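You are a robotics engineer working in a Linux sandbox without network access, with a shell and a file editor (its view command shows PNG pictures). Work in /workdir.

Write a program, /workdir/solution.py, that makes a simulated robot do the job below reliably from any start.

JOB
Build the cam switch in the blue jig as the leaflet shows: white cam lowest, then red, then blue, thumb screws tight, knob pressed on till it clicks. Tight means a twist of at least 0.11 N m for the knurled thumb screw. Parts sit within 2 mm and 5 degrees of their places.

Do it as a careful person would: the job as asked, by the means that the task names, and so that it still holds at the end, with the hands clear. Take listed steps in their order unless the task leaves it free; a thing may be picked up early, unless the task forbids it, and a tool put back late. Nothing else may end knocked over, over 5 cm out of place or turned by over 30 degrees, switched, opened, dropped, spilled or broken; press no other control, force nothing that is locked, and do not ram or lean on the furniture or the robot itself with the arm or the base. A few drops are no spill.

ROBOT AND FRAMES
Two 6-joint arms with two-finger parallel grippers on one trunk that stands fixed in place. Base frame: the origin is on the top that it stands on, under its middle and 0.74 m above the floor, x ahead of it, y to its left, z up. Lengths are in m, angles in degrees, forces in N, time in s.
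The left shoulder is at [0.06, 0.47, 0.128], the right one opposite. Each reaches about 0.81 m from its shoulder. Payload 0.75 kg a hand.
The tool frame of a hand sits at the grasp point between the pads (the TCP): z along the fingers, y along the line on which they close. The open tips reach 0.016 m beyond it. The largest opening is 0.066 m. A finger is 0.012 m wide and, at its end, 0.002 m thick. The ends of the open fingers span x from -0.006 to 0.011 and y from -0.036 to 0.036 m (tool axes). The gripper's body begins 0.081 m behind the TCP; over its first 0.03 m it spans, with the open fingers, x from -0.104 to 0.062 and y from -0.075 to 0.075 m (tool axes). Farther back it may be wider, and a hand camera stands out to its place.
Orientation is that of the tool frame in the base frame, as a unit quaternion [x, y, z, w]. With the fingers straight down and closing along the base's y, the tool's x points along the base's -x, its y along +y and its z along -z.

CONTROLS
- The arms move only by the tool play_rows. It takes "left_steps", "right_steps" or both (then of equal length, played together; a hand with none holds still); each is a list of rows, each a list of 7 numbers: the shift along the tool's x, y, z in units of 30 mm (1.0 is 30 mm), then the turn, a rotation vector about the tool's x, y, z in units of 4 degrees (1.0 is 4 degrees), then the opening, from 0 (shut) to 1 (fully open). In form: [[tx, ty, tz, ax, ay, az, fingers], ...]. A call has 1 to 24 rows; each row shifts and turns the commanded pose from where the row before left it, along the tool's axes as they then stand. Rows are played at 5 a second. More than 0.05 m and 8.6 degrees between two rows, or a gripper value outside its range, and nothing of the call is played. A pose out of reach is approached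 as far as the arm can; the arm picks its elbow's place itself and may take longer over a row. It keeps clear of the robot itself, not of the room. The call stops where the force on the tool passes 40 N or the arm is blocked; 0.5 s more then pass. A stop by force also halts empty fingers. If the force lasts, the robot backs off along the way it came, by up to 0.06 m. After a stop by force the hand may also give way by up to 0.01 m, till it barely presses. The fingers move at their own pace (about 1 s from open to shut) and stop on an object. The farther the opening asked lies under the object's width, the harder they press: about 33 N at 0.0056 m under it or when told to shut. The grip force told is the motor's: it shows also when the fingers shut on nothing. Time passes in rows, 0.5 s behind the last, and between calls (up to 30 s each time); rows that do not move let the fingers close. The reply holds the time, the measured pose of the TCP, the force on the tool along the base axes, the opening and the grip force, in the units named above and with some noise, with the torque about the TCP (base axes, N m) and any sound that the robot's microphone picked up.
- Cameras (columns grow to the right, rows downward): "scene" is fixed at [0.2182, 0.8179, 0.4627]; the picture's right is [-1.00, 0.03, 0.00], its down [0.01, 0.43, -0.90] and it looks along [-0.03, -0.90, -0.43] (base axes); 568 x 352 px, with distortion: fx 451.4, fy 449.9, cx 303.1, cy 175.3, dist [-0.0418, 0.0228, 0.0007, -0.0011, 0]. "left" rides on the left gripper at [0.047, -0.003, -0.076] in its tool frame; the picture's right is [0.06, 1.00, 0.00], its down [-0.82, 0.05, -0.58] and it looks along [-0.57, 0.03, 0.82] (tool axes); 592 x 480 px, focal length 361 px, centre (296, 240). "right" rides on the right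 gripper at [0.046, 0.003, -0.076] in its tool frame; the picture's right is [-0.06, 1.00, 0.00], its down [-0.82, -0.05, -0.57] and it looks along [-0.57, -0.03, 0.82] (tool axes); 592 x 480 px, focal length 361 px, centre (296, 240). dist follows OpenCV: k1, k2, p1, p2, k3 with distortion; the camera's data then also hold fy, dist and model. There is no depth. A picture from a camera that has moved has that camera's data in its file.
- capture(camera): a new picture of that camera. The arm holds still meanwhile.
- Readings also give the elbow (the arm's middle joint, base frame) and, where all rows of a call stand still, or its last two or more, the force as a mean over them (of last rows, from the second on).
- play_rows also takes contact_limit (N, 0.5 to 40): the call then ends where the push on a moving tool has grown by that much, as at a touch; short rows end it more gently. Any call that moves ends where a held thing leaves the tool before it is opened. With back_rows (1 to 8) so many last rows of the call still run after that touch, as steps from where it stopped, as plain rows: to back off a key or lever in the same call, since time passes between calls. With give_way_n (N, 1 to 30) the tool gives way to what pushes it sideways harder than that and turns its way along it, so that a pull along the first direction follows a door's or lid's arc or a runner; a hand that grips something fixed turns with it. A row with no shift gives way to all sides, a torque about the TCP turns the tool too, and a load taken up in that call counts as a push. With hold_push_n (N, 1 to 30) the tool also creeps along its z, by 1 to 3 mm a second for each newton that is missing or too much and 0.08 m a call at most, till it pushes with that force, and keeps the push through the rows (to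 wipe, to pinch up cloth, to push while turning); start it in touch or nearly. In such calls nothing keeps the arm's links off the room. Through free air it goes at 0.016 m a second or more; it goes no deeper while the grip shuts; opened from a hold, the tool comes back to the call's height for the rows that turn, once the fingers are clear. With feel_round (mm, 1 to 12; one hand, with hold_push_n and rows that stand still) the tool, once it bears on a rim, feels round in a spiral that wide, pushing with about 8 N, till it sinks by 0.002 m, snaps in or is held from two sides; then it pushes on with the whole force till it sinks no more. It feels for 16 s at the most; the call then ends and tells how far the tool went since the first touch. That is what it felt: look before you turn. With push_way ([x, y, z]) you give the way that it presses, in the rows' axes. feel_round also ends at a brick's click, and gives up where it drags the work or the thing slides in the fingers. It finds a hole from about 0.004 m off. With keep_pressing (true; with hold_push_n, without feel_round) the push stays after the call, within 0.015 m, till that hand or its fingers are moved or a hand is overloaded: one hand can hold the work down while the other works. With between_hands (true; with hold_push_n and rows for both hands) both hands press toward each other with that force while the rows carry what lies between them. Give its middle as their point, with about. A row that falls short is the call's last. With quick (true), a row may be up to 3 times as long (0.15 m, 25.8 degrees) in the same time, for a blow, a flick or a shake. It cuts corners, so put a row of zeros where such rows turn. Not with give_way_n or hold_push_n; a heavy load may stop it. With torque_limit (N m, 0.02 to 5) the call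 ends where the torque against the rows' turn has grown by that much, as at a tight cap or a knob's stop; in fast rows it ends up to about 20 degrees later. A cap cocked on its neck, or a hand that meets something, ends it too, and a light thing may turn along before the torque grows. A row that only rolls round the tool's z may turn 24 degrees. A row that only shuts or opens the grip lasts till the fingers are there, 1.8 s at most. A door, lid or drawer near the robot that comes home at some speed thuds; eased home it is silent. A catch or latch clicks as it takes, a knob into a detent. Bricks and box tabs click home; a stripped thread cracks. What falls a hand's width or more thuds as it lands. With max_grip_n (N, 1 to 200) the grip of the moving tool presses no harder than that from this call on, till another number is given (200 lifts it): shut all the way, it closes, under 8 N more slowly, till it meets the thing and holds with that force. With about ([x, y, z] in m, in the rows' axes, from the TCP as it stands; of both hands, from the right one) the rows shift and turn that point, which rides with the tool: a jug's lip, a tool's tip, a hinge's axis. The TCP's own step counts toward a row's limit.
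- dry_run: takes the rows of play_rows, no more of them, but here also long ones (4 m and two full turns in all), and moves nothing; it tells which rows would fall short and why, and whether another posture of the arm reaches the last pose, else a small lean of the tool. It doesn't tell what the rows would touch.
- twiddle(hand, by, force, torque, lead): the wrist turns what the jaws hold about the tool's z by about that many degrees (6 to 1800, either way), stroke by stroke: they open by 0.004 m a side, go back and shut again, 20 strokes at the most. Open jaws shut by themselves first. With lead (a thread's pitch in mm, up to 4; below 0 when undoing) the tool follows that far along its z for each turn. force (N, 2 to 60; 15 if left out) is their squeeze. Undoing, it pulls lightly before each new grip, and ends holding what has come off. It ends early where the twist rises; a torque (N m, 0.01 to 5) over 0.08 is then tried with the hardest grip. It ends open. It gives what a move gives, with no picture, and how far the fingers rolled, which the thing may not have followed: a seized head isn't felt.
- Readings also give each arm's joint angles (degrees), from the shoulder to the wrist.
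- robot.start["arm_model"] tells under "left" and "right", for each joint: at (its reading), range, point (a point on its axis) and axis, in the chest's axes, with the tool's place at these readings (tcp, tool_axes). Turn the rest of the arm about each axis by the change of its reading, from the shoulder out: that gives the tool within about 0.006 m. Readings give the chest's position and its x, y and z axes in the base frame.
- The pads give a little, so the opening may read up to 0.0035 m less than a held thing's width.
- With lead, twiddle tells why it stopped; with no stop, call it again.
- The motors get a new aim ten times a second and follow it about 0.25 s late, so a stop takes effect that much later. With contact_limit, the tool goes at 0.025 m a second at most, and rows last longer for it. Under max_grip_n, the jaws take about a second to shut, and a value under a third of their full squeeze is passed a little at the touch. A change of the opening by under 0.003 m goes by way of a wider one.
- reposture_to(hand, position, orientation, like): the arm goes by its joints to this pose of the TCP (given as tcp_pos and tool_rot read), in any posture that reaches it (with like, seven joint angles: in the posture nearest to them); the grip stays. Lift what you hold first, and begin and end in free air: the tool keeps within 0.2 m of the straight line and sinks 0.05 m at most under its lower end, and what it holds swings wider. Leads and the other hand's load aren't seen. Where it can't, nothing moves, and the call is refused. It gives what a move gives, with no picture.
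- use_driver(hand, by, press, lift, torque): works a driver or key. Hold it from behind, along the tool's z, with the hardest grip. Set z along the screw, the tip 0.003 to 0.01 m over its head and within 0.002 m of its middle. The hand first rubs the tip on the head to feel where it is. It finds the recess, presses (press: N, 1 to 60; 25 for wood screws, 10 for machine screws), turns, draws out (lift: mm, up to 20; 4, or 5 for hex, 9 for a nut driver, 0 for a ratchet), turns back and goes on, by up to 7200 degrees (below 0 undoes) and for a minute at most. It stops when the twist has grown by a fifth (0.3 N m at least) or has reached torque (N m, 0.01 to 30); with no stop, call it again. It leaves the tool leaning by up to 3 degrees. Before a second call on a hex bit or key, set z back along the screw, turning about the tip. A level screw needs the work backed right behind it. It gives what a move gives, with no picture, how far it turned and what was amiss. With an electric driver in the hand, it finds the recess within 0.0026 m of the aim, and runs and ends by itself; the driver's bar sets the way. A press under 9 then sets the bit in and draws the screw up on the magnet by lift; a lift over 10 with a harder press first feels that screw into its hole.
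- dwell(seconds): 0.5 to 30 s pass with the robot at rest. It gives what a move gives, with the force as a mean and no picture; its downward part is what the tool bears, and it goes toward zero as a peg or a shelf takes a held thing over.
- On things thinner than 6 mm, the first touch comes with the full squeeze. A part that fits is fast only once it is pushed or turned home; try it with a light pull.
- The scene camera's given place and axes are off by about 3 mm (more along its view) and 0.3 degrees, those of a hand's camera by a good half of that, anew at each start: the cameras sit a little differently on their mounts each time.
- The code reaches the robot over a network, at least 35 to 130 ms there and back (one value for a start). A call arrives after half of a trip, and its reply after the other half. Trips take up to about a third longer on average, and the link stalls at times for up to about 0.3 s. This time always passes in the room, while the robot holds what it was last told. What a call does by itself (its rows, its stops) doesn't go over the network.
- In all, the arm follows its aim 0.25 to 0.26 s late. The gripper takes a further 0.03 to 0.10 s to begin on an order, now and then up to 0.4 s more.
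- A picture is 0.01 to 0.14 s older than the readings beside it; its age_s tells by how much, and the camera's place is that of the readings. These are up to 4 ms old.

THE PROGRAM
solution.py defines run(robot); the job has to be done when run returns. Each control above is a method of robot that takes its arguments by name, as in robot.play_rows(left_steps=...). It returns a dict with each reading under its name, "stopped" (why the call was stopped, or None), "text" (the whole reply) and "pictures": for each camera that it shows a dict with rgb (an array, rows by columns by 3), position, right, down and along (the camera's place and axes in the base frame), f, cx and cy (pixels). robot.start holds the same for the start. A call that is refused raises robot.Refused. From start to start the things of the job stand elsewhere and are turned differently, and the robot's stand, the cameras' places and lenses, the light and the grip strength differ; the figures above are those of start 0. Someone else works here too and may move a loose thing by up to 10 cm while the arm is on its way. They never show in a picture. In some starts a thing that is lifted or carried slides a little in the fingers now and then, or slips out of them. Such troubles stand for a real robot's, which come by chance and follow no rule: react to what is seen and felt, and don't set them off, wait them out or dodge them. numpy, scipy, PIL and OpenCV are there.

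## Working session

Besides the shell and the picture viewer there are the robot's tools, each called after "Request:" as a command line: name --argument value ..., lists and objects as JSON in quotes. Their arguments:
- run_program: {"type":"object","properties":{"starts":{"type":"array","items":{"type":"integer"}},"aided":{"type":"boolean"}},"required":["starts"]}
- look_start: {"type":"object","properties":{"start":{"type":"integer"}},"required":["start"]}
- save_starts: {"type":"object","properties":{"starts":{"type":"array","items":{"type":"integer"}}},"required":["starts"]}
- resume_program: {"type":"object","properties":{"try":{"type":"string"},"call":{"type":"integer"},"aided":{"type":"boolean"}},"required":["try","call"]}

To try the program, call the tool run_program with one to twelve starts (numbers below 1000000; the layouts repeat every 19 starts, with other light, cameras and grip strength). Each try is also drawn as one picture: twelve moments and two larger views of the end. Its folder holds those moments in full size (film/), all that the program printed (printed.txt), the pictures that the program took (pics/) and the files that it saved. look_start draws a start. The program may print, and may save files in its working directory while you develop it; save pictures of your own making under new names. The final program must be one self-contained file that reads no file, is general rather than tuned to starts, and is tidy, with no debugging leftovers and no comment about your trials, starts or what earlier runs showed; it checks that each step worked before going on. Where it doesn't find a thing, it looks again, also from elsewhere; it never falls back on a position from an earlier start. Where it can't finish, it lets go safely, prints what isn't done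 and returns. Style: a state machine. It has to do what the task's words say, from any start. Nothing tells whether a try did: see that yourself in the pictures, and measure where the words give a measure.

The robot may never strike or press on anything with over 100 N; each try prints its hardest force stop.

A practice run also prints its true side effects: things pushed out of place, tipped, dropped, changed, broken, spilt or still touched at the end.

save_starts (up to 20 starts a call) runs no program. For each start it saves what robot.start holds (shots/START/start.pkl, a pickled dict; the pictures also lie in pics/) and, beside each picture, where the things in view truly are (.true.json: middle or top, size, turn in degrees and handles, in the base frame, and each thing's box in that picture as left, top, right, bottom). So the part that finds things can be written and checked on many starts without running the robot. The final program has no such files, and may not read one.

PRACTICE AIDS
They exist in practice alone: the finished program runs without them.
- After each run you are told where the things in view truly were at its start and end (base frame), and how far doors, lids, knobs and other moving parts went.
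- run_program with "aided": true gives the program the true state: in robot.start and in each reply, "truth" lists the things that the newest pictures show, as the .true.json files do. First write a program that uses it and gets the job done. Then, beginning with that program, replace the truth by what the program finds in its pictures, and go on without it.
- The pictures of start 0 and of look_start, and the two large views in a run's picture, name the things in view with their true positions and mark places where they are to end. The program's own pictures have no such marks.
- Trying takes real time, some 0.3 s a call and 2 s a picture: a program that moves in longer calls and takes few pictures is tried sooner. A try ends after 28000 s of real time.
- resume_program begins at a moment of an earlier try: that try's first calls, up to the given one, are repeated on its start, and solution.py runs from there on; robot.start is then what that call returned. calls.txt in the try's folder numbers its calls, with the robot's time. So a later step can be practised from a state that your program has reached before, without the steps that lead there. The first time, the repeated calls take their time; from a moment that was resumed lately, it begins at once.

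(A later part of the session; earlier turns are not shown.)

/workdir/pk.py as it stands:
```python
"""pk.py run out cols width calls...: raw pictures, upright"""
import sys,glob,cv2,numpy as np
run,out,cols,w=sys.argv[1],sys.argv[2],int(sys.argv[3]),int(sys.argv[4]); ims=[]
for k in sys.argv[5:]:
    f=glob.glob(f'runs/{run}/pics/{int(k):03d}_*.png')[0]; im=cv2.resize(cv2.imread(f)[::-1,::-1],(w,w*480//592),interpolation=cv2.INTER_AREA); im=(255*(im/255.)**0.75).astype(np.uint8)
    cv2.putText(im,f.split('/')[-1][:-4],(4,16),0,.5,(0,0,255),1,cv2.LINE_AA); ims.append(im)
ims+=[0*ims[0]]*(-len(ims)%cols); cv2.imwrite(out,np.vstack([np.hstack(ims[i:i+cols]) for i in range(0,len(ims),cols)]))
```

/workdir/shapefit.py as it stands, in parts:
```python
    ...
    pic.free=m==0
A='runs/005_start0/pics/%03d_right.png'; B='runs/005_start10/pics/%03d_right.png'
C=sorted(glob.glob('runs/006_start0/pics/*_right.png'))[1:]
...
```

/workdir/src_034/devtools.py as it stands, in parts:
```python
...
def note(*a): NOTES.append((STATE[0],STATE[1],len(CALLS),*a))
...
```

View /workdir/v/a.png

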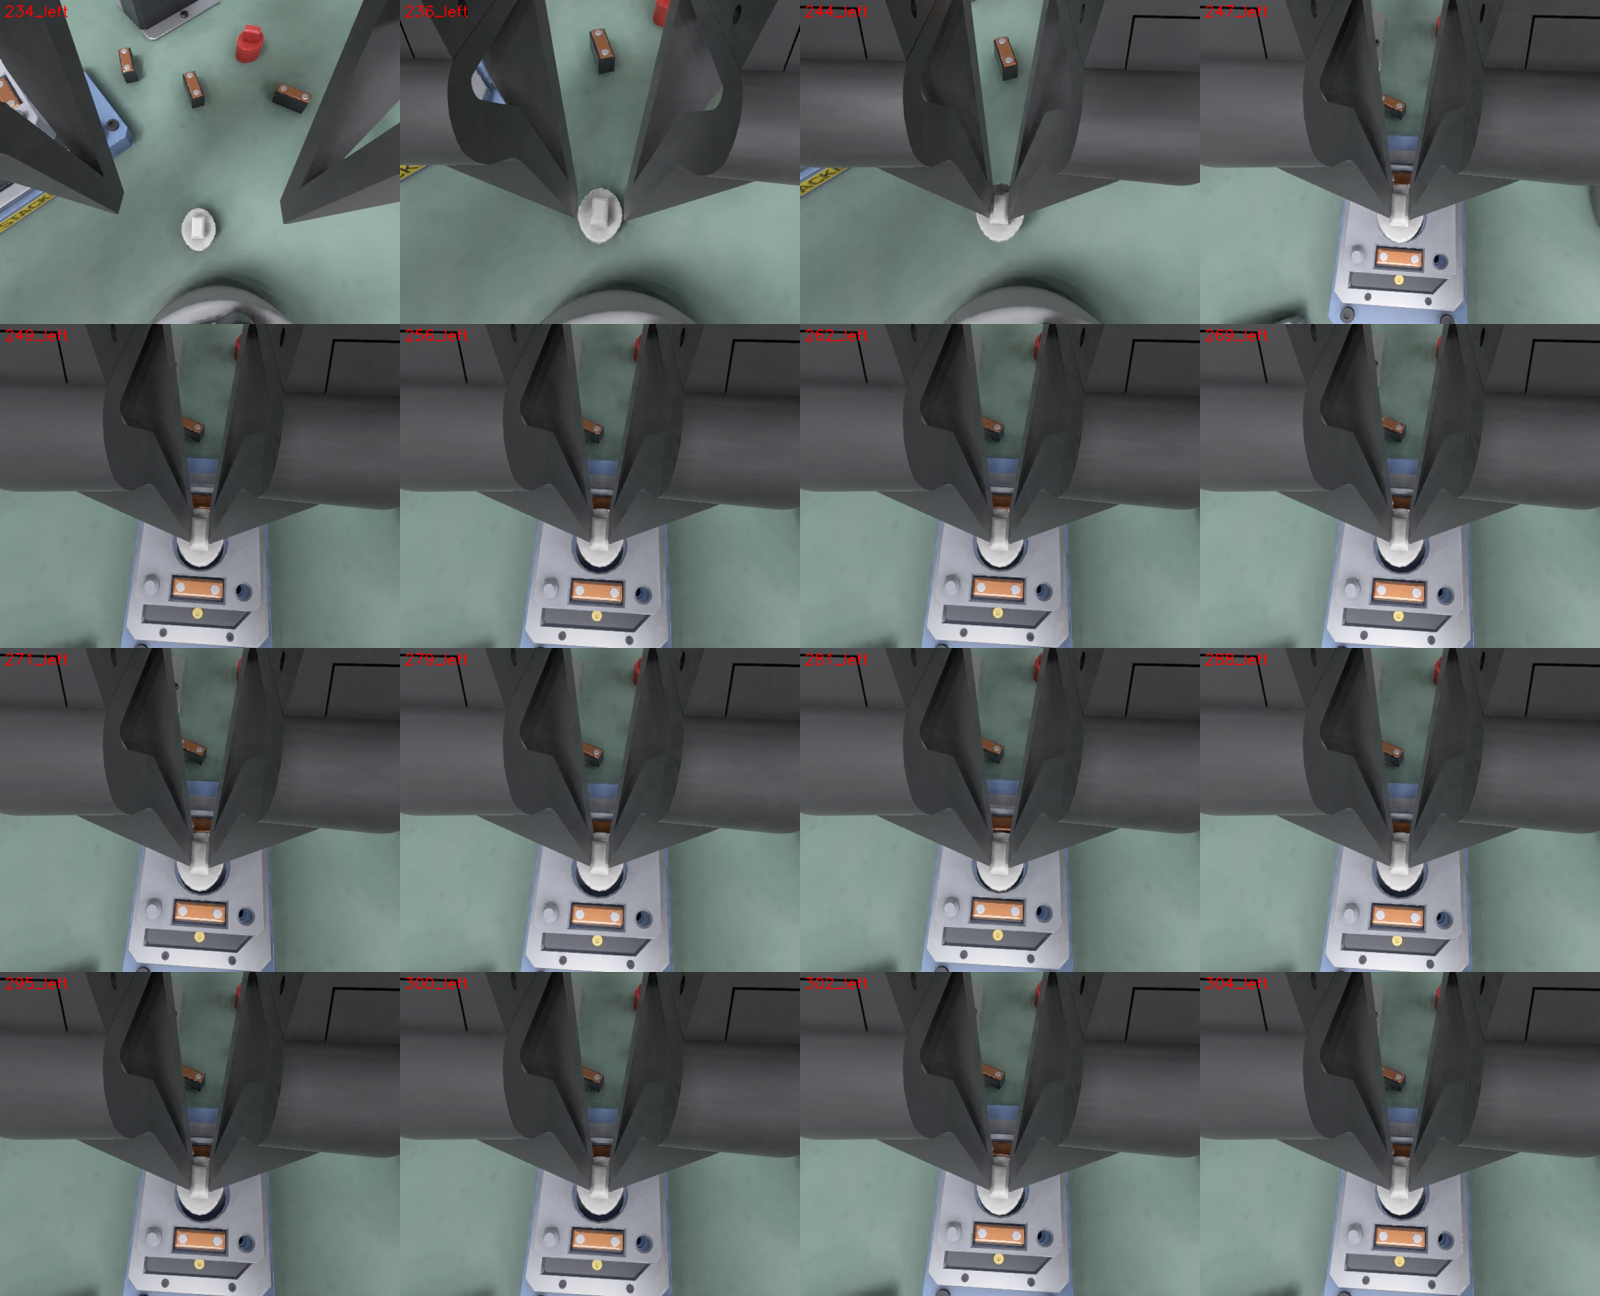

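```bash
cd /workdir; export OMP_NUM_THREADS=1; python build.py final; python -c "import ast;ast.parse(open('solution.py').read())"; diff solution_034.py solution.py | grep -c '^[<>]'; grep -c "#dev\|note(" solution.py; rm -rf src_035; cp -r src src_035; for d in runs/034_start*; do echo $d $(stat -c %y $d/pics/000_left.png $d/calls.txt | cut -c12-19); done
```

```text
2423 lines
32
0
runs/034_start108 00:00:00 00:00:00
runs/034_start48 00:00:00 00:00:00
runs/034_start80 00:00:00 00:00:00
runs/034_start82 00:00:00 00:00:00
runs/034_start84 00:00:00 00:00:00
runs/034_start88 00:00:00 00:00:00
runs/034_start89 00:00:00 00:00:00
runs/034_start90 00:00:00 00:00:00
runs/034_start91 00:00:00 00:00:00
runs/034_start92 00:00:00 00:00:00
runs/034_start93 00:00:00 00:00:00
runs/034_start94 00:00:00 00:00:00
```

Request:
run_program --starts '[80,89,95,96,97,98,99,100,101,102,103,104]'

```text
start 80: the program ran to its end; ended at 1426 s after 1191 calls; force stops 0; side effects: none; picture: runs/036_start80/film.png
truly, at the start (base frame, m): switch foot middle [0.259, -0.061, 0.014], turned 117.0 degrees; contact deck middle [0.227, -0.171, 0.012], turned 113.0 degrees; white cam middle [0.151, 0.054, 0.013], turned 108.0 degrees; contact bridge middle [0.264, 0.101, 0.007], turned 62.0 degrees; contact bridge middle [0.159, 0.11, 0.007], turned 103.0 degrees; contact deck middle [0.146, -0.315, 0.012], turned 63.0 degrees; red cam middle [0.277, 0.171, 0.013], turned 90.0 degrees; contact bridge middle [0.216, 0.102, 0.007], turned 86.0 degrees; contact bridge middle [0.044, 0.063, 0.007], turned 82.0 degrees; contact deck middle [0.014, -0.142, 0.012], turned 99.0 degrees; blue cam middle [0.223, 0.256, 0.013], turned -169.0 degrees; contact bridge middle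 [0.188, 0.143, 0.007], turned 112.0 degrees; contact bridge middle [0.12, 0.239, 0.007], turned 70.0 degrees; detent housing middle [0.237, -0.302, 0.01], turned 102.0 degrees; star wheel middle [0.271, 0.29, 0.02], turned 87.0 degrees; front plate middle [-0.056, -0.243, 0.007], turned 78.0 degrees
truly, at the end (base frame, m): switch foot middle [0.11, -0.02, 0.03], turned 90.0 degrees; contact deck middle [0.111, -0.02, 0.081], turned 90.0 degrees; contact deck middle [0.11, -0.02, 0.045], turned 90.0 degrees; contact deck middle [0.11, -0.02, 0.063], turned 90.0 degrees; detent housing middle [0.111, -0.02, 0.097], turned 90.0 degrees; front plate middle [0.111, -0.02, 0.109], turned 90.0 degrees; dial ring middle [0.111, -0.02, 0.115], turned 90.0 degrees; knurled thumb screw middle [0.131, -0.041, 0.076], turned 65.0 degrees; knurled thumb screw middle [0.089, 0.001, 0.076], turned 79.0 degrees; bar knob middle [0.111, -0.02, 0.134], turned -90.0 degrees

start 89: the program ran to its end; ended at 583 s after 537 calls; force stops 0; side effects: none; picture: runs/036_start89/film.png
truly, at the start (base frame, m): switch foot middle [0.066, 0.11, 0.014], turned -77.0 degrees; contact deck middle [0.04, 0.208, 0.012], turned -93.0 degrees; white cam middle [0.136, 0.076, 0.013], turned -93.0 degrees; contact bridge middle [-0.015, 0.084, 0.007], turned -90.0 degrees; contact bridge middle [0.213, -0.003, 0.007], turned -77.0 degrees; contact deck middle [0.142, 0.357, 0.012], turned -104.0 degrees; red cam middle [0.037, -0.095, 0.013], turned -103.0 degrees; contact bridge middle [0.162, -0.004, 0.007], turned -70.0 degrees; contact bridge middle [0.095, -0.022, 0.007], turned -76.0 degrees; contact deck middle [0.225, 0.191, 0.012], turned -105.0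 degrees; blue cam middle [0.11, -0.075, 0.013], turned 12.0 degrees; contact bridge middle [0.159, -0.047, 0.007], turned -80.0 degrees; contact bridge middle [0.099, -0.169, 0.007], turned -98.0 degrees; detent housing middle [-0.001, 0.337, 0.01], turned -101.0 degrees; star wheel middle [0.022, -0.22, 0.02], turned -42.0 degrees; front plate middle [0.239, 0.374, 0.007], turned -116.0 degrees
truly, at the end (base frame, m): switch foot middle [0.19, 0.07, 0.03], turned -90.0 degrees; contact deck middle [0.19, 0.071, 0.046], turned -90.0 degrees; contact bridge middle [0.213, -0.003, 0.007], turned -77.0 degrees; contact deck middle [0.19, 0.071, 0.082], turned 90.0 degrees; red cam middle [0.189, 0.071, 0.068], turned -90.0 degrees; contact bridge middle [0.162, -0.004, 0.007], turned -70.0 degrees; contact deck middle [0.19, 0.071, 0.064], turned -90.0 degrees; blue cam middle [0.11, -0.075, 0.013], turned 12.0 degrees; detent housing middle [-0.001, 0.337, 0.01], turned -101.0 degrees; star wheel middle [0.022, -0.22, 0.02], turned -42.0 degrees; front plate middle [0.239, 0.374, 0.007], turned -116.0 degrees; dial ring middle [0.167, -0.219, 0.005], turned -59.0 degrees; knurled thumb screw middle [0.251, -0.071, 0.054], turned -90.0 degrees; knurled thumb screw middle [0.251, -0.119, 0.054], turned -90.0 degrees; bar knob middle [0.234, -0.178, 0.014], turned -77.0 degrees; leaflet middle [0.425, 0.059, 0.133], turned -97.0 degrees
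Not done: bridge, bridge, blue cam, housing, star wheel, plate, screw, screw, dial ring, knob

start 95: the program ran to its end; ended at 1535 s after 1205 calls; force stops 0; side effects: none; picture: runs/036_start95/film.png
truly, at the start (base frame, m): switch foot middle [0.183, -0.086, 0.014], turned 89.0 degrees; contact deck middle [0.175, -0.185, 0.012], turned 73.0 degrees; white cam middle [0.254, 0.0, 0.013], turned 81.0 degrees; contact bridge middle [0.204, -0.018, 0.007], turned 70.0 degrees; contact bridge middle [0.262, 0.074, 0.007], turned 55.0 degrees; contact deck middle [0.087, -0.296, 0.012], turned 94.0 degrees; red cam middle [0.303, 0.023, 0.013], turned 92.0 degrees; contact bridge middle [0.199, 0.116, 0.007], turned 118.0 degrees; contact bridge middle [0.186, 0.174, 0.007], turned 83.0 degrees; contact deck middle [0.001, -0.157, 0.012], turned 82.0 degrees; blue cam middle [0.313, 0.126, 0.013], turned -177.0 degrees; contact bridge middle [0.142, 0.166, 0.007], turned 109.0 degrees; contact bridge middle [0.153, 0.248, 0.007], turned 54.0 degrees; detent housing middle [0.296, -0.182, 0.01], turned 75.0 degrees; star wheel middle [0.295, 0.268, 0.02], turned 87.0 degrees; front plate middle [-0.022, -0.256, 0.007], turned 86.0 degrees
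truly, at the end (base frame, m): switch foot middle [0.11, -0.02, 0.03], turned 90.0 degrees; contact deck middle [0.11, -0.02, 0.063], turned 90.0 degrees; contact deck middle [0.11, -0.02, 0.045], turned 90.0 degrees; contact deck middle [0.111, -0.02, 0.081], turned 90.0 degrees; detent housing middle [0.11, -0.02, 0.097], turned 90.0 degrees; front plate middle [0.11, -0.02, 0.109], turned 90.0 degrees; dial ring middle [0.11, -0.02, 0.115], turned 90.0 degrees; knurled thumb screw middle [0.131, -0.041, 0.076], turned 65.0 degrees; knurled thumb screw middle [0.089, 0.001, 0.076], turned 82.0 degrees; bar knob middle [0.11, -0.02, 0.134], turned -90.0 degrees

start 96: the program ran to its end; ended at 1244 s after 1082 calls; force stops 0; side effects: none; picture: runs/036_start96/film.png
truly, at the start (base frame, m): switch foot middle [0.254, -0.042, 0.014], turned 83.0 degrees; contact deck middle [0.239, -0.136, 0.012], turned 100.0 degrees; white cam middle [0.308, 0.056, 0.013], turned 78.0 degrees; contact bridge middle [0.168, 0.012, 0.007], turned 122.0 degrees; contact bridge middle [0.213, 0.03, 0.007], turned 92.0 degrees; contact deck middle [0.166, -0.295, 0.012], turned 101.0 degrees; red cam middle [0.175, 0.119, 0.013], turned 27.0 degrees; contact bridge middle [0.229, 0.165, 0.007], turned 72.0 degrees; contact bridge middle [0.174, 0.07, 0.007], turned 101.0 degrees; contact deck middle [-0.029, -0.194, 0.012], turned 96.0 degrees; blue cam middle [0.247, 0.246, 0.013], turned 166.0 degrees; contact bridge middle [0.182, 0.252, 0.007], turned 91.0 degrees; contact bridge middle [0.165, 0.215, 0.007], turned 111.0 degrees; detent housing middle [0.28, -0.235, 0.01], turned 88.0 degrees; star wheel middle [0.303, 0.3, 0.02], turned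 76.0 degrees; front plate middle [0.038, -0.284, 0.007], turned 54.0 degrees
truly, at the end (base frame, m): switch foot middle [0.11, -0.02, 0.03], turned 90.0 degrees; contact deck middle [0.11, -0.02, 0.081], turned 89.0 degrees; contact deck middle [0.11, -0.02, 0.045], turned 90.0 degrees; contact deck middle [0.11, -0.02, 0.063], turned 90.0 degrees; detent housing middle [0.11, -0.019, 0.097], turned 89.0 degrees; front plate middle [0.11, -0.019, 0.109], turned 90.0 degrees; dial ring middle [0.11, -0.019, 0.115], turned 90.0 degrees; knurled thumb screw middle [0.131, -0.041, 0.076], turned 52.0 degrees; knurled thumb screw middle [0.089, 0.001, 0.076], turned 84.0 degrees; bar knob middle [0.111, -0.02, 0.134], turned -90.0 degrees

start 97: the program ran to its end; ended at 1360 s after 827 calls; force stops 0; side effects: none; picture: runs/036_start97/film.png
truly, at the start (base frame, m): switch foot middle [0.262, -0.069, 0.014], turned 126.0 degrees; contact deck middle [0.148, -0.14, 0.012], turned 101.0 degrees; white cam middle [0.174, 0.021, 0.013], turned 133.0 degrees; contact bridge middle [0.256, 0.048, 0.007], turned 101.0 degrees; contact bridge middle [0.115, 0.1, 0.007], turned 104.0 degrees; contact deck middle [0.144, -0.28, 0.012], turned 62.0 degrees; red cam middle [0.297, 0.102, 0.013], turned 60.0 degrees; contact bridge middle [0.216, 0.152, 0.007], turned 138.0 degrees; contact bridge middle [0.113, 0.162, 0.007], turned 93.0 degrees; contact deck middle [0.057, -0.146, 0.012], turned 110.0 degrees; blue cam middle [0.295, 0.17, 0.013], turned 144.0 degrees; contact bridge middle [0.21, 0.241, 0.007], turned 69.0 degrees; contact bridge middle [0.151, 0.221, 0.007], turned 101.0 degrees; detent housing middle [0.3,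 -0.263, 0.01], turned 72.0 degrees; star wheel middle [0.267, 0.296, 0.02], turned 135.0 degrees; front plate middle [0.008, -0.31, 0.007], turned 116.0 degrees
truly, at the end (base frame, m): switch foot middle [0.11, -0.02, 0.03], turned 90.0 degrees; contact deck middle [0.11, -0.019, 0.063], turned 90.0 degrees; contact deck middle [0.11, -0.019, 0.046], turned 90.0 degrees; contact deck middle [0.11, -0.019, 0.081], turned 90.0 degrees; detent housing middle [0.11, -0.019, 0.097], turned 90.0 degrees; star wheel middle [0.11, -0.019, 0.11], turned 92.0 degrees; front plate middle [0.11, -0.019, 0.109], turned 90.0 degrees; dial ring middle [0.151, 0.311, 0.005], turned 115.0 degrees; knurled thumb screw middle [0.049, 0.121, 0.054], turned 90.0 degrees; knurled thumb screw middle [0.049, 0.169, 0.054], turned 90.0 degrees; bar knob middle [0.082, 0.263, 0.014], turned 90.0 degrees
Not done: plate, screw, screw, dial ring, knob

start 98: the program ran to its end; ended at 1308 s after 1115 calls; force stops 0; side effects: none; picture: runs/036_start98/film.png
truly, at the start (base frame, m): switch foot middle [0.048, 0.156, 0.014], turned -68.0 degrees; contact deck middle [0.15, 0.199, 0.012], turned -97.0 degrees; contact bridge middle [0.083, -0.118, 0.007], turned -61.0 degrees; contact bridge middle [0.259, -0.071, 0.007], turned -121.0 degrees; contact deck middle [0.128, 0.306, 0.012], turned -66.0 degrees; red cam middle [0.121, -0.033, 0.013], turned -97.0 degrees; contact bridge middle [0.169, -0.084, 0.007], turned -119.0 degrees; contact deck middle [0.251, 0.122, 0.012], turned -50.0 degrees; blue cam middle [-0.018, -0.13, 0.013], turned -36.0 degrees; contact bridge middle [0.197, -0.251, 0.007], turned -83.0 degrees; contact bridge middle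 [0.134, -0.17, 0.007], turned -88.0 degrees; detent housing middle [0.036, 0.286, 0.01], turned -73.0 degrees; star wheel middle [0.05, -0.28, 0.02], turned -54.0 degrees; dial ring middle [0.207, -0.31, 0.005], turned -79.0 degrees; knurled thumb screw middle [0.251, -0.121, 0.054], turned -90.0 degrees; knurled thumb screw middle [0.251, -0.169, 0.054], turned -90.0 degrees
truly, at the end (base frame, m): switch foot middle [0.19, 0.02, 0.03], turned -90.0 degrees; contact deck middle [0.19, 0.02, 0.063], turned -90.0 degrees; contact deck middle [0.19, 0.02, 0.045], turned -90.0 degrees; contact deck middle [0.19, 0.02, 0.081], turned -90.0 degrees; detent housing middle [0.19, 0.02, 0.097], turned -90.0 degrees; star wheel middle [0.19, 0.02, 0.11], turned -89.0 degrees; front plate middle [0.189, 0.019, 0.109], turned -90.0 degrees; dial ring middle [0.189, 0.019, 0.115], turned -90.0 degrees; knurled thumb screw middle [0.169, 0.041, 0.076], turned -128.0 degrees; knurled thumb screw middle [0.211, -0.001, 0.076], turned -131.0 degrees; bar knob middle [0.19, 0.02, 0.134], turned -90.0 degrees

start 99: the program ran to its end; ended at 1315 s after 1089 calls; force stops 0; side effects: none; picture: runs/036_start99/film.png
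truly, at the start (base frame, m): switch foot middle [0.259, -0.061, 0.014], turned 117.0 degrees; contact deck middle [0.227, -0.171, 0.012], turned 113.0 degrees; white cam middle [0.151, 0.054, 0.013], turned 108.0 degrees; contact bridge middle [0.264, 0.101, 0.007], turned 62.0 degrees; contact bridge middle [0.158, 0.11, 0.007], turned 103.0 degrees; contact deck middle [0.146, -0.315, 0.012], turned 63.0 degrees; red cam middle [0.276, 0.171, 0.013], turned 90.0 degrees; contact bridge middle [0.216, 0.102, 0.007], turned 86.0 degrees; contact bridge middle [0.044, 0.063, 0.007], turned 82.0 degrees; contact deck middle [0.014, -0.142, 0.012], turned 99.0 degrees; blue cam middle [0.223, 0.256, 0.013], turned -169.0 degrees; contact bridge middle [0.188, 0.143, 0.007], turned 112.0 degrees; contact bridge middle [0.12, 0.239, 0.007], turned 70.0 degrees; detent housing middle [0.238, -0.302, 0.01], turned 102.0 degrees; star wheel middle [0.271, 0.29, 0.02], turned 87.0 degrees; front plate middle [-0.056, -0.243, 0.007], turned 78.0 degrees
truly, at the end (base frame, m): switch foot middle [0.11, -0.02, 0.03], turned 90.0 degrees; contact deck middle [0.11, -0.019, 0.081], turned 89.0 degrees; contact deck middle [0.11, -0.02, 0.045], turned 90.0 degrees; contact deck middle [0.11, -0.02, 0.063], turned 89.0 degrees; detent housing middle [0.111, -0.019, 0.097], turned 90.0 degrees; front plate middle [0.111, -0.019, 0.109], turned 90.0 degrees; dial ring middle [0.111, -0.02, 0.115], turned 90.0 degrees; knurled thumb screw middle [0.131, -0.041, 0.076], turned 41.0 degrees; knurled thumb screw middle [0.089, 0.001, 0.076], turned 73.0 degrees; bar knob middle [0.111, -0.019, 0.134], turned -90.0 degrees

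start 100: the program ran to its end; ended at 1290 s after 1105 calls; force stops 0; side effects: none; picture: runs/036_start100/film.png
truly, at the start (base frame, m): switch foot middle [0.116, 0.0, 0.014], turned -94.0 degrees; contact deck middle [0.062, 0.118, 0.012], turned -87.0 degrees; contact bridge middle [0.056, -0.138, 0.007], turned -49.0 degrees; contact bridge middle [0.189, -0.114, 0.007], turned -70.0 degrees; contact deck middle [0.156, 0.223, 0.012], turned -97.0 degrees; red cam middle [0.01, -0.101, 0.013], turned -125.0 degrees; contact bridge middle [0.134, -0.096, 0.007], turned -88.0 degrees; contact deck middle [0.215, 0.067, 0.012], turned -90.0 degrees; blue cam middle [-0.012, -0.198, 0.013], turned 12.0 degrees; contact bridge middle [0.081, -0.199, 0.007], turned -81.0 degrees; contact bridge middle [0.178, -0.217, 0.007], turned -75.0 degrees; detent housing middle [0.061, 0.276, 0.01], turned -117.0 degrees; star wheel middle [0.064, -0.315, 0.02], turned -101.0 degrees; front plate middle [0.263, 0.286, 0.007], turned -123.0 degrees; dial ring middle [0.154, -0.357, 0.005], turned -86.0 degrees; knurled thumb screw middle [0.251, -0.171, 0.054], turned -90.0 degrees
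truly, at the end (base frame, m): switch foot middle [0.19, -0.03, 0.03], turned -90.0 degrees; contact deck middle [0.19, -0.03, 0.081], turned -90.0 degrees; contact deck middle [0.19, -0.03, 0.063], turned -90.0 degrees; contact deck middle [0.19, -0.03, 0.045], turned -90.0 degrees; detent housing middle [0.19, -0.03, 0.097], turned -90.0 degrees; star wheel middle [0.19, -0.03, 0.11], turned -90.0 degrees; front plate middle [0.19, -0.031, 0.109], turned -90.0 degrees; dial ring middle [0.19, -0.031, 0.115], turned -90.0 degrees; knurled thumb screw middle [0.169, -0.009, 0.076], turned -105.0 degrees; knurled thumb screw middle [0.211, -0.051, 0.076], turned -89.0 degrees; bar knob middle [0.19, -0.03, 0.134], turned -90.0 degrees

start 101: the program ran to its end; ended at 1415 s after 1192 calls; force stops 0; side effects: none; picture: runs/036_start101/film.png
truly, at the start (base frame, m): switch foot middle [0.287, -0.039, 0.014], turned 91.0 degrees; contact deck middle [0.236, -0.149, 0.012], turned 82.0 degrees; white cam middle [0.173, -0.042, 0.013], turned 123.0 degrees; contact bridge middle [0.189, 0.067, 0.007], turned 102.0 degrees; contact bridge middle [0.17, 0.113, 0.007], turned 57.0 degrees; contact deck middle [0.171, -0.234, 0.012], turned 87.0 degrees; red cam middle [0.173, 0.022, 0.013], turned 85.0 degrees; contact bridge middle [0.285, 0.108, 0.007], turned 78.0 degrees; contact bridge middle [0.259, 0.031, 0.007], turned 70.0 degrees; contact deck middle [-0.002, -0.169, 0.012], turned 67.0 degrees; blue cam middle [0.154, 0.181, 0.013], turned 133.0 degrees; contact bridge middle [0.233, 0.129, 0.007], turned 86.0 degrees; contact bridge middle [0.058, 0.246, 0.007], turned 90.0 degrees; detent housing middle [0.278, -0.247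, 0.01], turned 60.0 degrees; star wheel middle [0.317, 0.271, 0.02], turned 127.0 degrees; front plate middle [0.041, -0.296, 0.007], turned 51.0 degrees
truly, at the end (base frame, m): switch foot middle [0.11, -0.02, 0.03], turned 90.0 degrees; contact deck middle [0.11, -0.02, 0.081], turned 90.0 degrees; contact deck middle [0.11, -0.02, 0.045], turned 90.0 degrees; contact deck middle [0.11, -0.02, 0.063], turned 90.0 degrees; detent housing middle [0.111, -0.02, 0.097], turned 90.0 degrees; front plate middle [0.111, -0.02, 0.109], turned 89.0 degrees; dial ring middle [0.111, -0.019, 0.115], turned 89.0 degrees; knurled thumb screw middle [0.131, -0.041, 0.076], turned 57.0 degrees; knurled thumb screw middle [0.089, 0.001, 0.076], turned 79.0 degrees; bar knob middle [0.111, -0.02, 0.134], turned -91.0 degrees

start 102: the program ran to its end; ended at 1301 s after 1077 calls; force stops 0; side effects: none; picture: runs/036_start102/film.png
truly, at the start (base frame, m): switch foot middle [0.291, -0.092, 0.014], turned 106.0 degrees; contact deck middle [0.156, -0.167, 0.012], turned 117.0 degrees; white cam middle [0.306, 0.078, 0.013], turned 130.0 degrees; contact bridge middle [0.124, 0.069, 0.007], turned 94.0 degrees; contact bridge middle [0.189, 0.012, 0.007], turned 115.0 degrees; contact deck middle [0.17, -0.27, 0.012], turned 90.0 degrees; red cam middle [0.306, 0.124, 0.013], turned 68.0 degrees; contact bridge middle [0.159, 0.118, 0.007], turned 95.0 degrees; contact bridge middle [0.189, 0.173, 0.007], turned 82.0 degrees; contact deck middle [0.041, -0.201, 0.012], turned 60.0 degrees; blue cam middle [0.179, 0.225, 0.013], turned -169.0 degrees; contact bridge middle [0.226, 0.251, 0.007], turned 86.0 degrees; contact bridge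 middle [0.234, 0.09, 0.007], turned 94.0 degrees; detent housing middle [0.283, -0.229, 0.01], turned 122.0 degrees; star wheel middle [0.284, 0.292, 0.02], turned 89.0 degrees; front plate middle [0.048, -0.342, 0.007], turned 100.0 degrees
truly, at the end (base frame, m): switch foot middle [0.11, -0.02, 0.03], turned 90.0 degrees; contact deck middle [0.111, -0.02, 0.081], turned 90.0 degrees; contact deck middle [0.11, -0.02, 0.045], turned 90.0 degrees; contact deck middle [0.11, -0.02, 0.063], turned 90.0 degrees; detent housing middle [0.111, -0.02, 0.097], turned 89.0 degrees; front plate middle [0.111, -0.02, 0.109], turned 90.0 degrees; dial ring middle [0.111, -0.02, 0.115], turned 90.0 degrees; knurled thumb screw middle [0.131, -0.041, 0.076], turned 63.0 degrees; knurled thumb screw middle [0.089, 0.001, 0.076], turned 84.0 degrees; bar knob middle [0.111, -0.02, 0.134], turned -91.0 degrees

start 103: the program ran to its end; ended at 1281 s after 1071 calls; force stops 0; side effects: none; picture: runs/036_start103/film.png
truly, at the start (base frame, m): switch foot middle [0.258, -0.082, 0.014], turned 123.0 degrees; contact deck middle [0.14, -0.159, 0.012], turned 93.0 degrees; white cam middle [0.31, 0.051, 0.013], turned 104.0 degrees; contact bridge middle [0.093, 0.075, 0.007], turned 106.0 degrees; contact bridge middle [0.199, 0.088, 0.007], turned 112.0 degrees; contact deck middle [0.073, -0.302, 0.012], turned 88.0 degrees; red cam middle [0.309, 0.142, 0.013], turned 67.0 degrees; contact bridge middle [0.165, 0.12, 0.007], turned 101.0 degrees; contact bridge middle [0.249, 0.062, 0.007], turned 117.0 degrees; contact deck middle [0.017, -0.139, 0.012], turned 102.0 degrees; blue cam middle [0.299, 0.229, 0.013], turned 126.0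 degrees; contact bridge middle [0.149, 0.181, 0.007], turned 117.0 degrees; contact bridge middle [0.213, 0.139, 0.007], turned 114.0 degrees; detent housing middle [0.285, -0.28, 0.01], turned 106.0 degrees; star wheel middle [0.317, 0.294, 0.02], turned 129.0 degrees; front plate middle [-0.022, -0.282, 0.007], turned 82.0 degrees
truly, at the end (base frame, m): switch foot middle [0.11, -0.02, 0.03], turned 90.0 degrees; contact deck middle [0.111, -0.02, 0.063], turned 90.0 degrees; contact deck middle [0.11, -0.02, 0.045], turned 90.0 degrees; contact deck middle [0.111, -0.02, 0.081], turned 89.0 degrees; detent housing middle [0.111, -0.02, 0.097], turned 89.0 degrees; front plate middle [0.111, -0.02, 0.109], turned 89.0 degrees; dial ring middle [0.111, -0.02, 0.115], turned 89.0 degrees; knurled thumb screw middle [0.131, -0.041, 0.076], turned 67.0 degrees; knurled thumb screw middle [0.089, 0.001, 0.076], turned 72.0 degrees; bar knob middle [0.111, -0.02, 0.134], turned -91.0 degrees

start 104: the program ran to its end; ended at 1317 s after 1136 calls; force stops 0; side effects: none; picture: runs/036_start104/film.png
truly, at the start (base frame, m): switch foot middle [0.209, -0.023, 0.014], turned 108.0 degrees; contact deck middle [0.259, -0.117, 0.012], turned 86.0 degrees; white cam middle [0.291, 0.072, 0.013], turned 94.0 degrees; contact bridge middle [0.236, 0.079, 0.007], turned 61.0 degrees; contact deck middle [0.156, -0.328, 0.012], turned 82.0 degrees; red cam middle [0.198, 0.226, 0.013], turned 39.0 degrees; contact bridge middle [0.224, 0.173, 0.007], turned 74.0 degrees; contact bridge middle [0.266, 0.113, 0.007], turned 86.0 degrees; contact deck middle [0.129, -0.139, 0.012], turned 60.0 degrees; blue cam middle [0.28, 0.15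, 0.013], turned 148.0 degrees; contact bridge middle [0.159, 0.128, 0.007], turned 68.0 degrees; contact bridge middle [0.123, 0.167, 0.007], turned 107.0 degrees; detent housing middle [0.259, -0.251, 0.01], turned 89.0 degrees; star wheel middle [0.248, 0.277, 0.02], turned 79.0 degrees; front plate middle [0.005, -0.273, 0.007], turned 95.0 degrees; dial ring middle [0.155, 0.304, 0.005], turned 128.0 degrees
truly, at the end (base frame, m): switch foot middle [0.11, -0.02, 0.03], turned 90.0 degrees; contact deck middle [0.11, -0.019, 0.081], turned 90.0 degrees; contact deck middle [0.11, -0.02, 0.045], turned 90.0 degrees; contact deck middle [0.11, -0.02, 0.063], turned 90.0 degrees; detent housing middle [0.11, -0.019, 0.097], turned 90.0 degrees; front plate middle [0.11, -0.019, 0.109], turned 90.0 degrees; dial ring middle [0.11, -0.02, 0.115], turned 90.0 degrees; knurled thumb screw middle [0.131, -0.041, 0.076], turned 55.0 degrees; knurled thumb screw middle [0.089, 0.001, 0.076], turned 73.0 degrees; bar knob middle [0.11, -0.02, 0.134], turned 89.0 degrees
```

```bash
cd /workdir; export OMP_NUM_THREADS=1; cp solution.py solution_036.py; for s in 89 97; do ls runs/036_start$s/pics/*.png | xargs -n1 basename | sed 's/_left.png/L/;s/_right.png/R/' | sort -n | tail -n +75 | head -75 | tr '\n' ' '; echo; done; tail -n +385 runs/036_start89/calls.txt | awk '{printf "%s", ($4=="capture")? " ["$1"@"$2"] " : substr($4,1,1)}'; echo; python pk.py 036_start89 v/a.png 4 400 $(ls runs/036_start89/pics/*.png | xargs -n1 basename | cut -d_ -f1 | sort -n | awk '$1>420' | head -16)
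```

```text
358L 368L 372L 381L 390R 392R 397R 400R 402R 410R 420R 461L 463L 471L 476L 478L 487L 496L 500L 511L 519R 524R 530R 535R 540R 545R 550R 555R 561R 566R 571R 576R 
341L 343L 354L 362R 365R 370R 373R 375R 377R 388R 396L 398L 403L 406L 408L 417L 422L 425L 430L 434L 436L 438L 447L 453L 458L 460L 464L 467L 469L 476L 487L 495R 497R 501R 505R 507R 517R 525L 527L 533L 536L 538L 547L 557L 566R 568R 573R 576R 578R 602R 605R 608R 612R 615R 618R 624L 627L 631L 634L 640R 643R 647R 650R 656L 662R 669L 672L 675L 678L 685R 688R 691R 697L 704R 707R 
dppdddddddddddddddddddddddddddddddddpp [423@459.5] p [425@463.1] ppppppp [433@471.0] dpp [437@480.3] p [439@481.9] pppppppp [448@488.3] pppppppp [457@495.3] ppp [461@498.1] pppppppdp [471@508.5] pdpdddp [479@521.7] dddp [484@526.4] dddp [489@531.3] dddp [494@536.3] dddp [499@541.0] dddp [504@545.9] dddp [509@550.7] dddp [514@555.4] dddp [519@559.9] dddp [524@564.3] dddp [529@569.2] dddp [534@574.1] pdp
```

View /workdir/v/a.png

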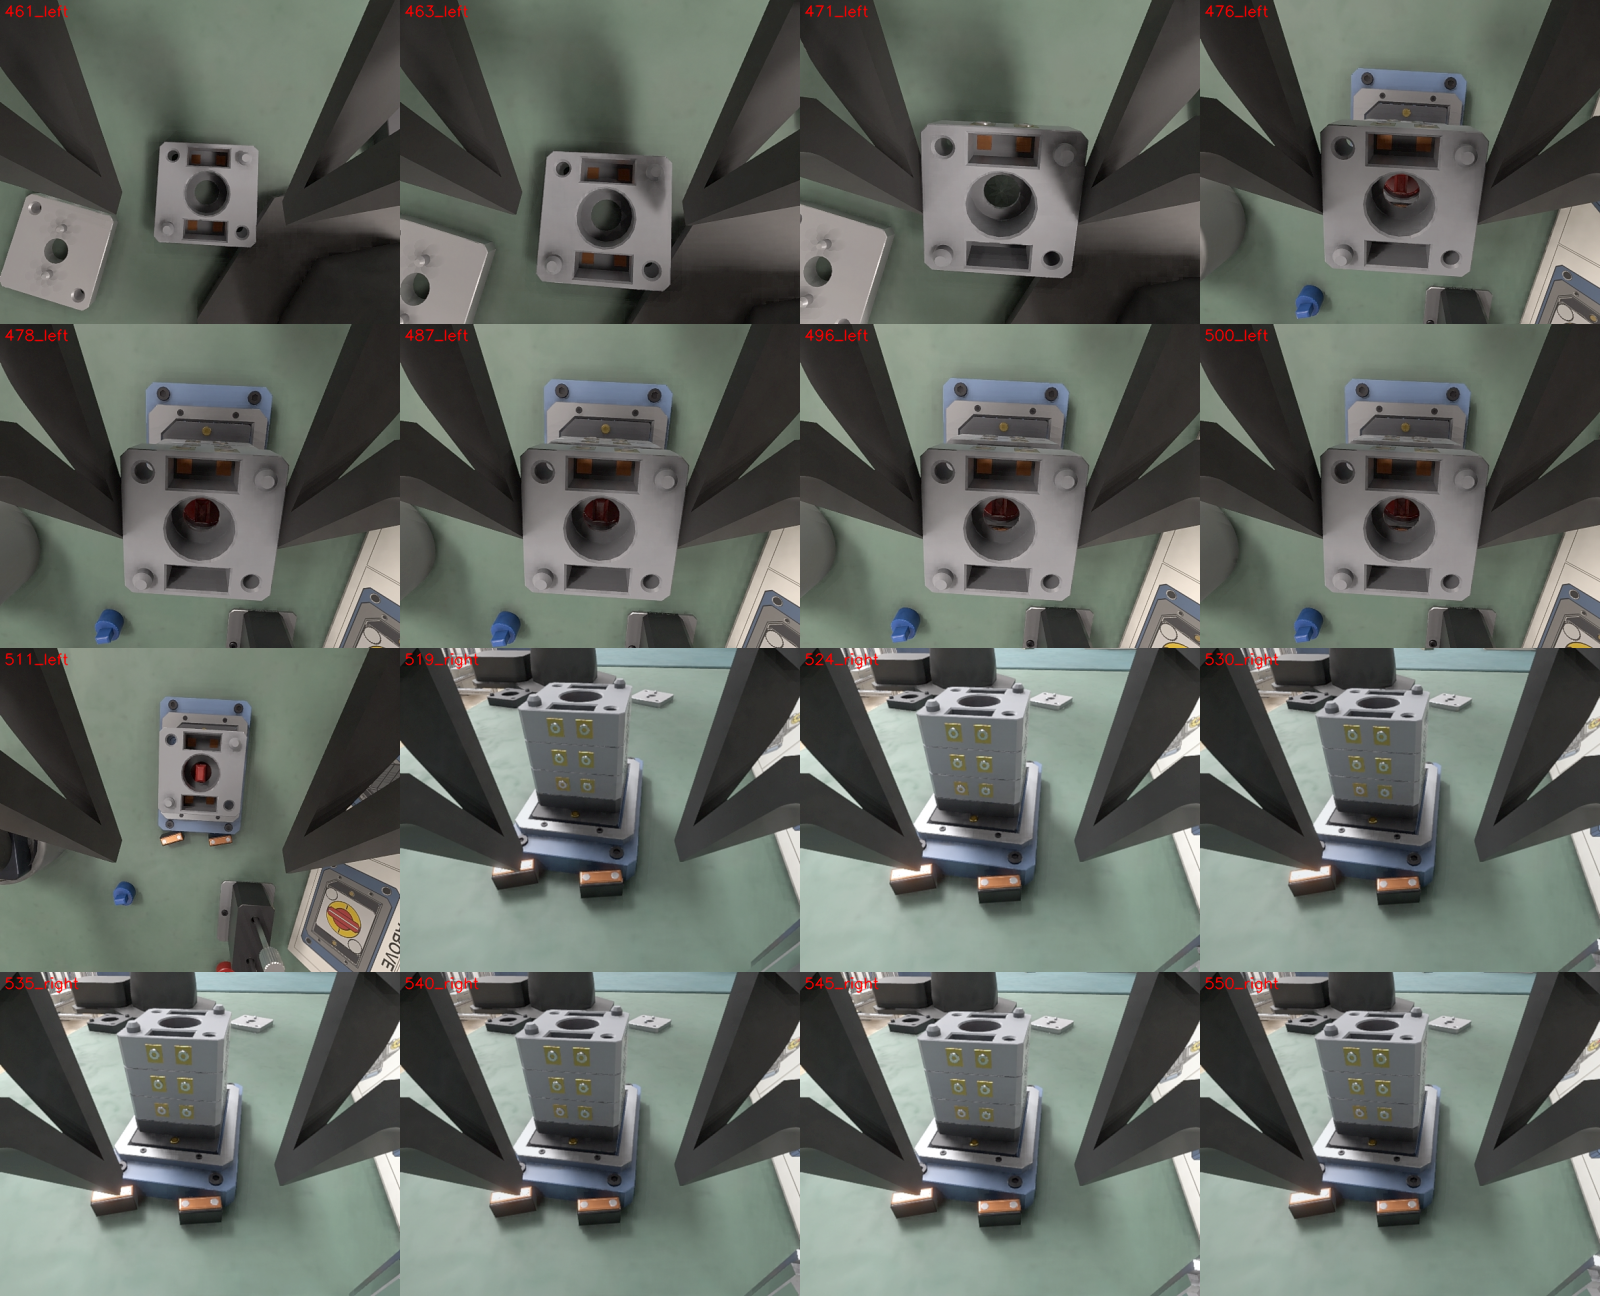

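Request:
save_starts --starts '[97]'

```text
shots/97: start.pkl, pics/000_scene.true.json, pics/000_right.true.json, pics/000_left.true.json
```

```bash
cd /workdir; export OMP_NUM_THREADS=1; python pk.py 036_start97 v/a.png 4 440 557 566 573 576 578 602 605 608 612 615 618 624; awk '$1>500 && $1<575' runs/036_start97/calls.txt | awk '{printf "%s", ($4=="capture")? " ["$1"@"$2"] " : substr($4,1,1)}'; echo
```

```text
ppp [504@610.4] pppppppdp [514@621.3] pdpdddp [522@633.0] p [524@638.3] pppp [529@644.1] dp [532@648.6] p [534@650.4] ppppprddppppppppdpdddp [557@678.6] dp [560@682.5] dp [563@692.9] dp [566@699.6] dp [569@703.2] dp [572@706.1] pd
```

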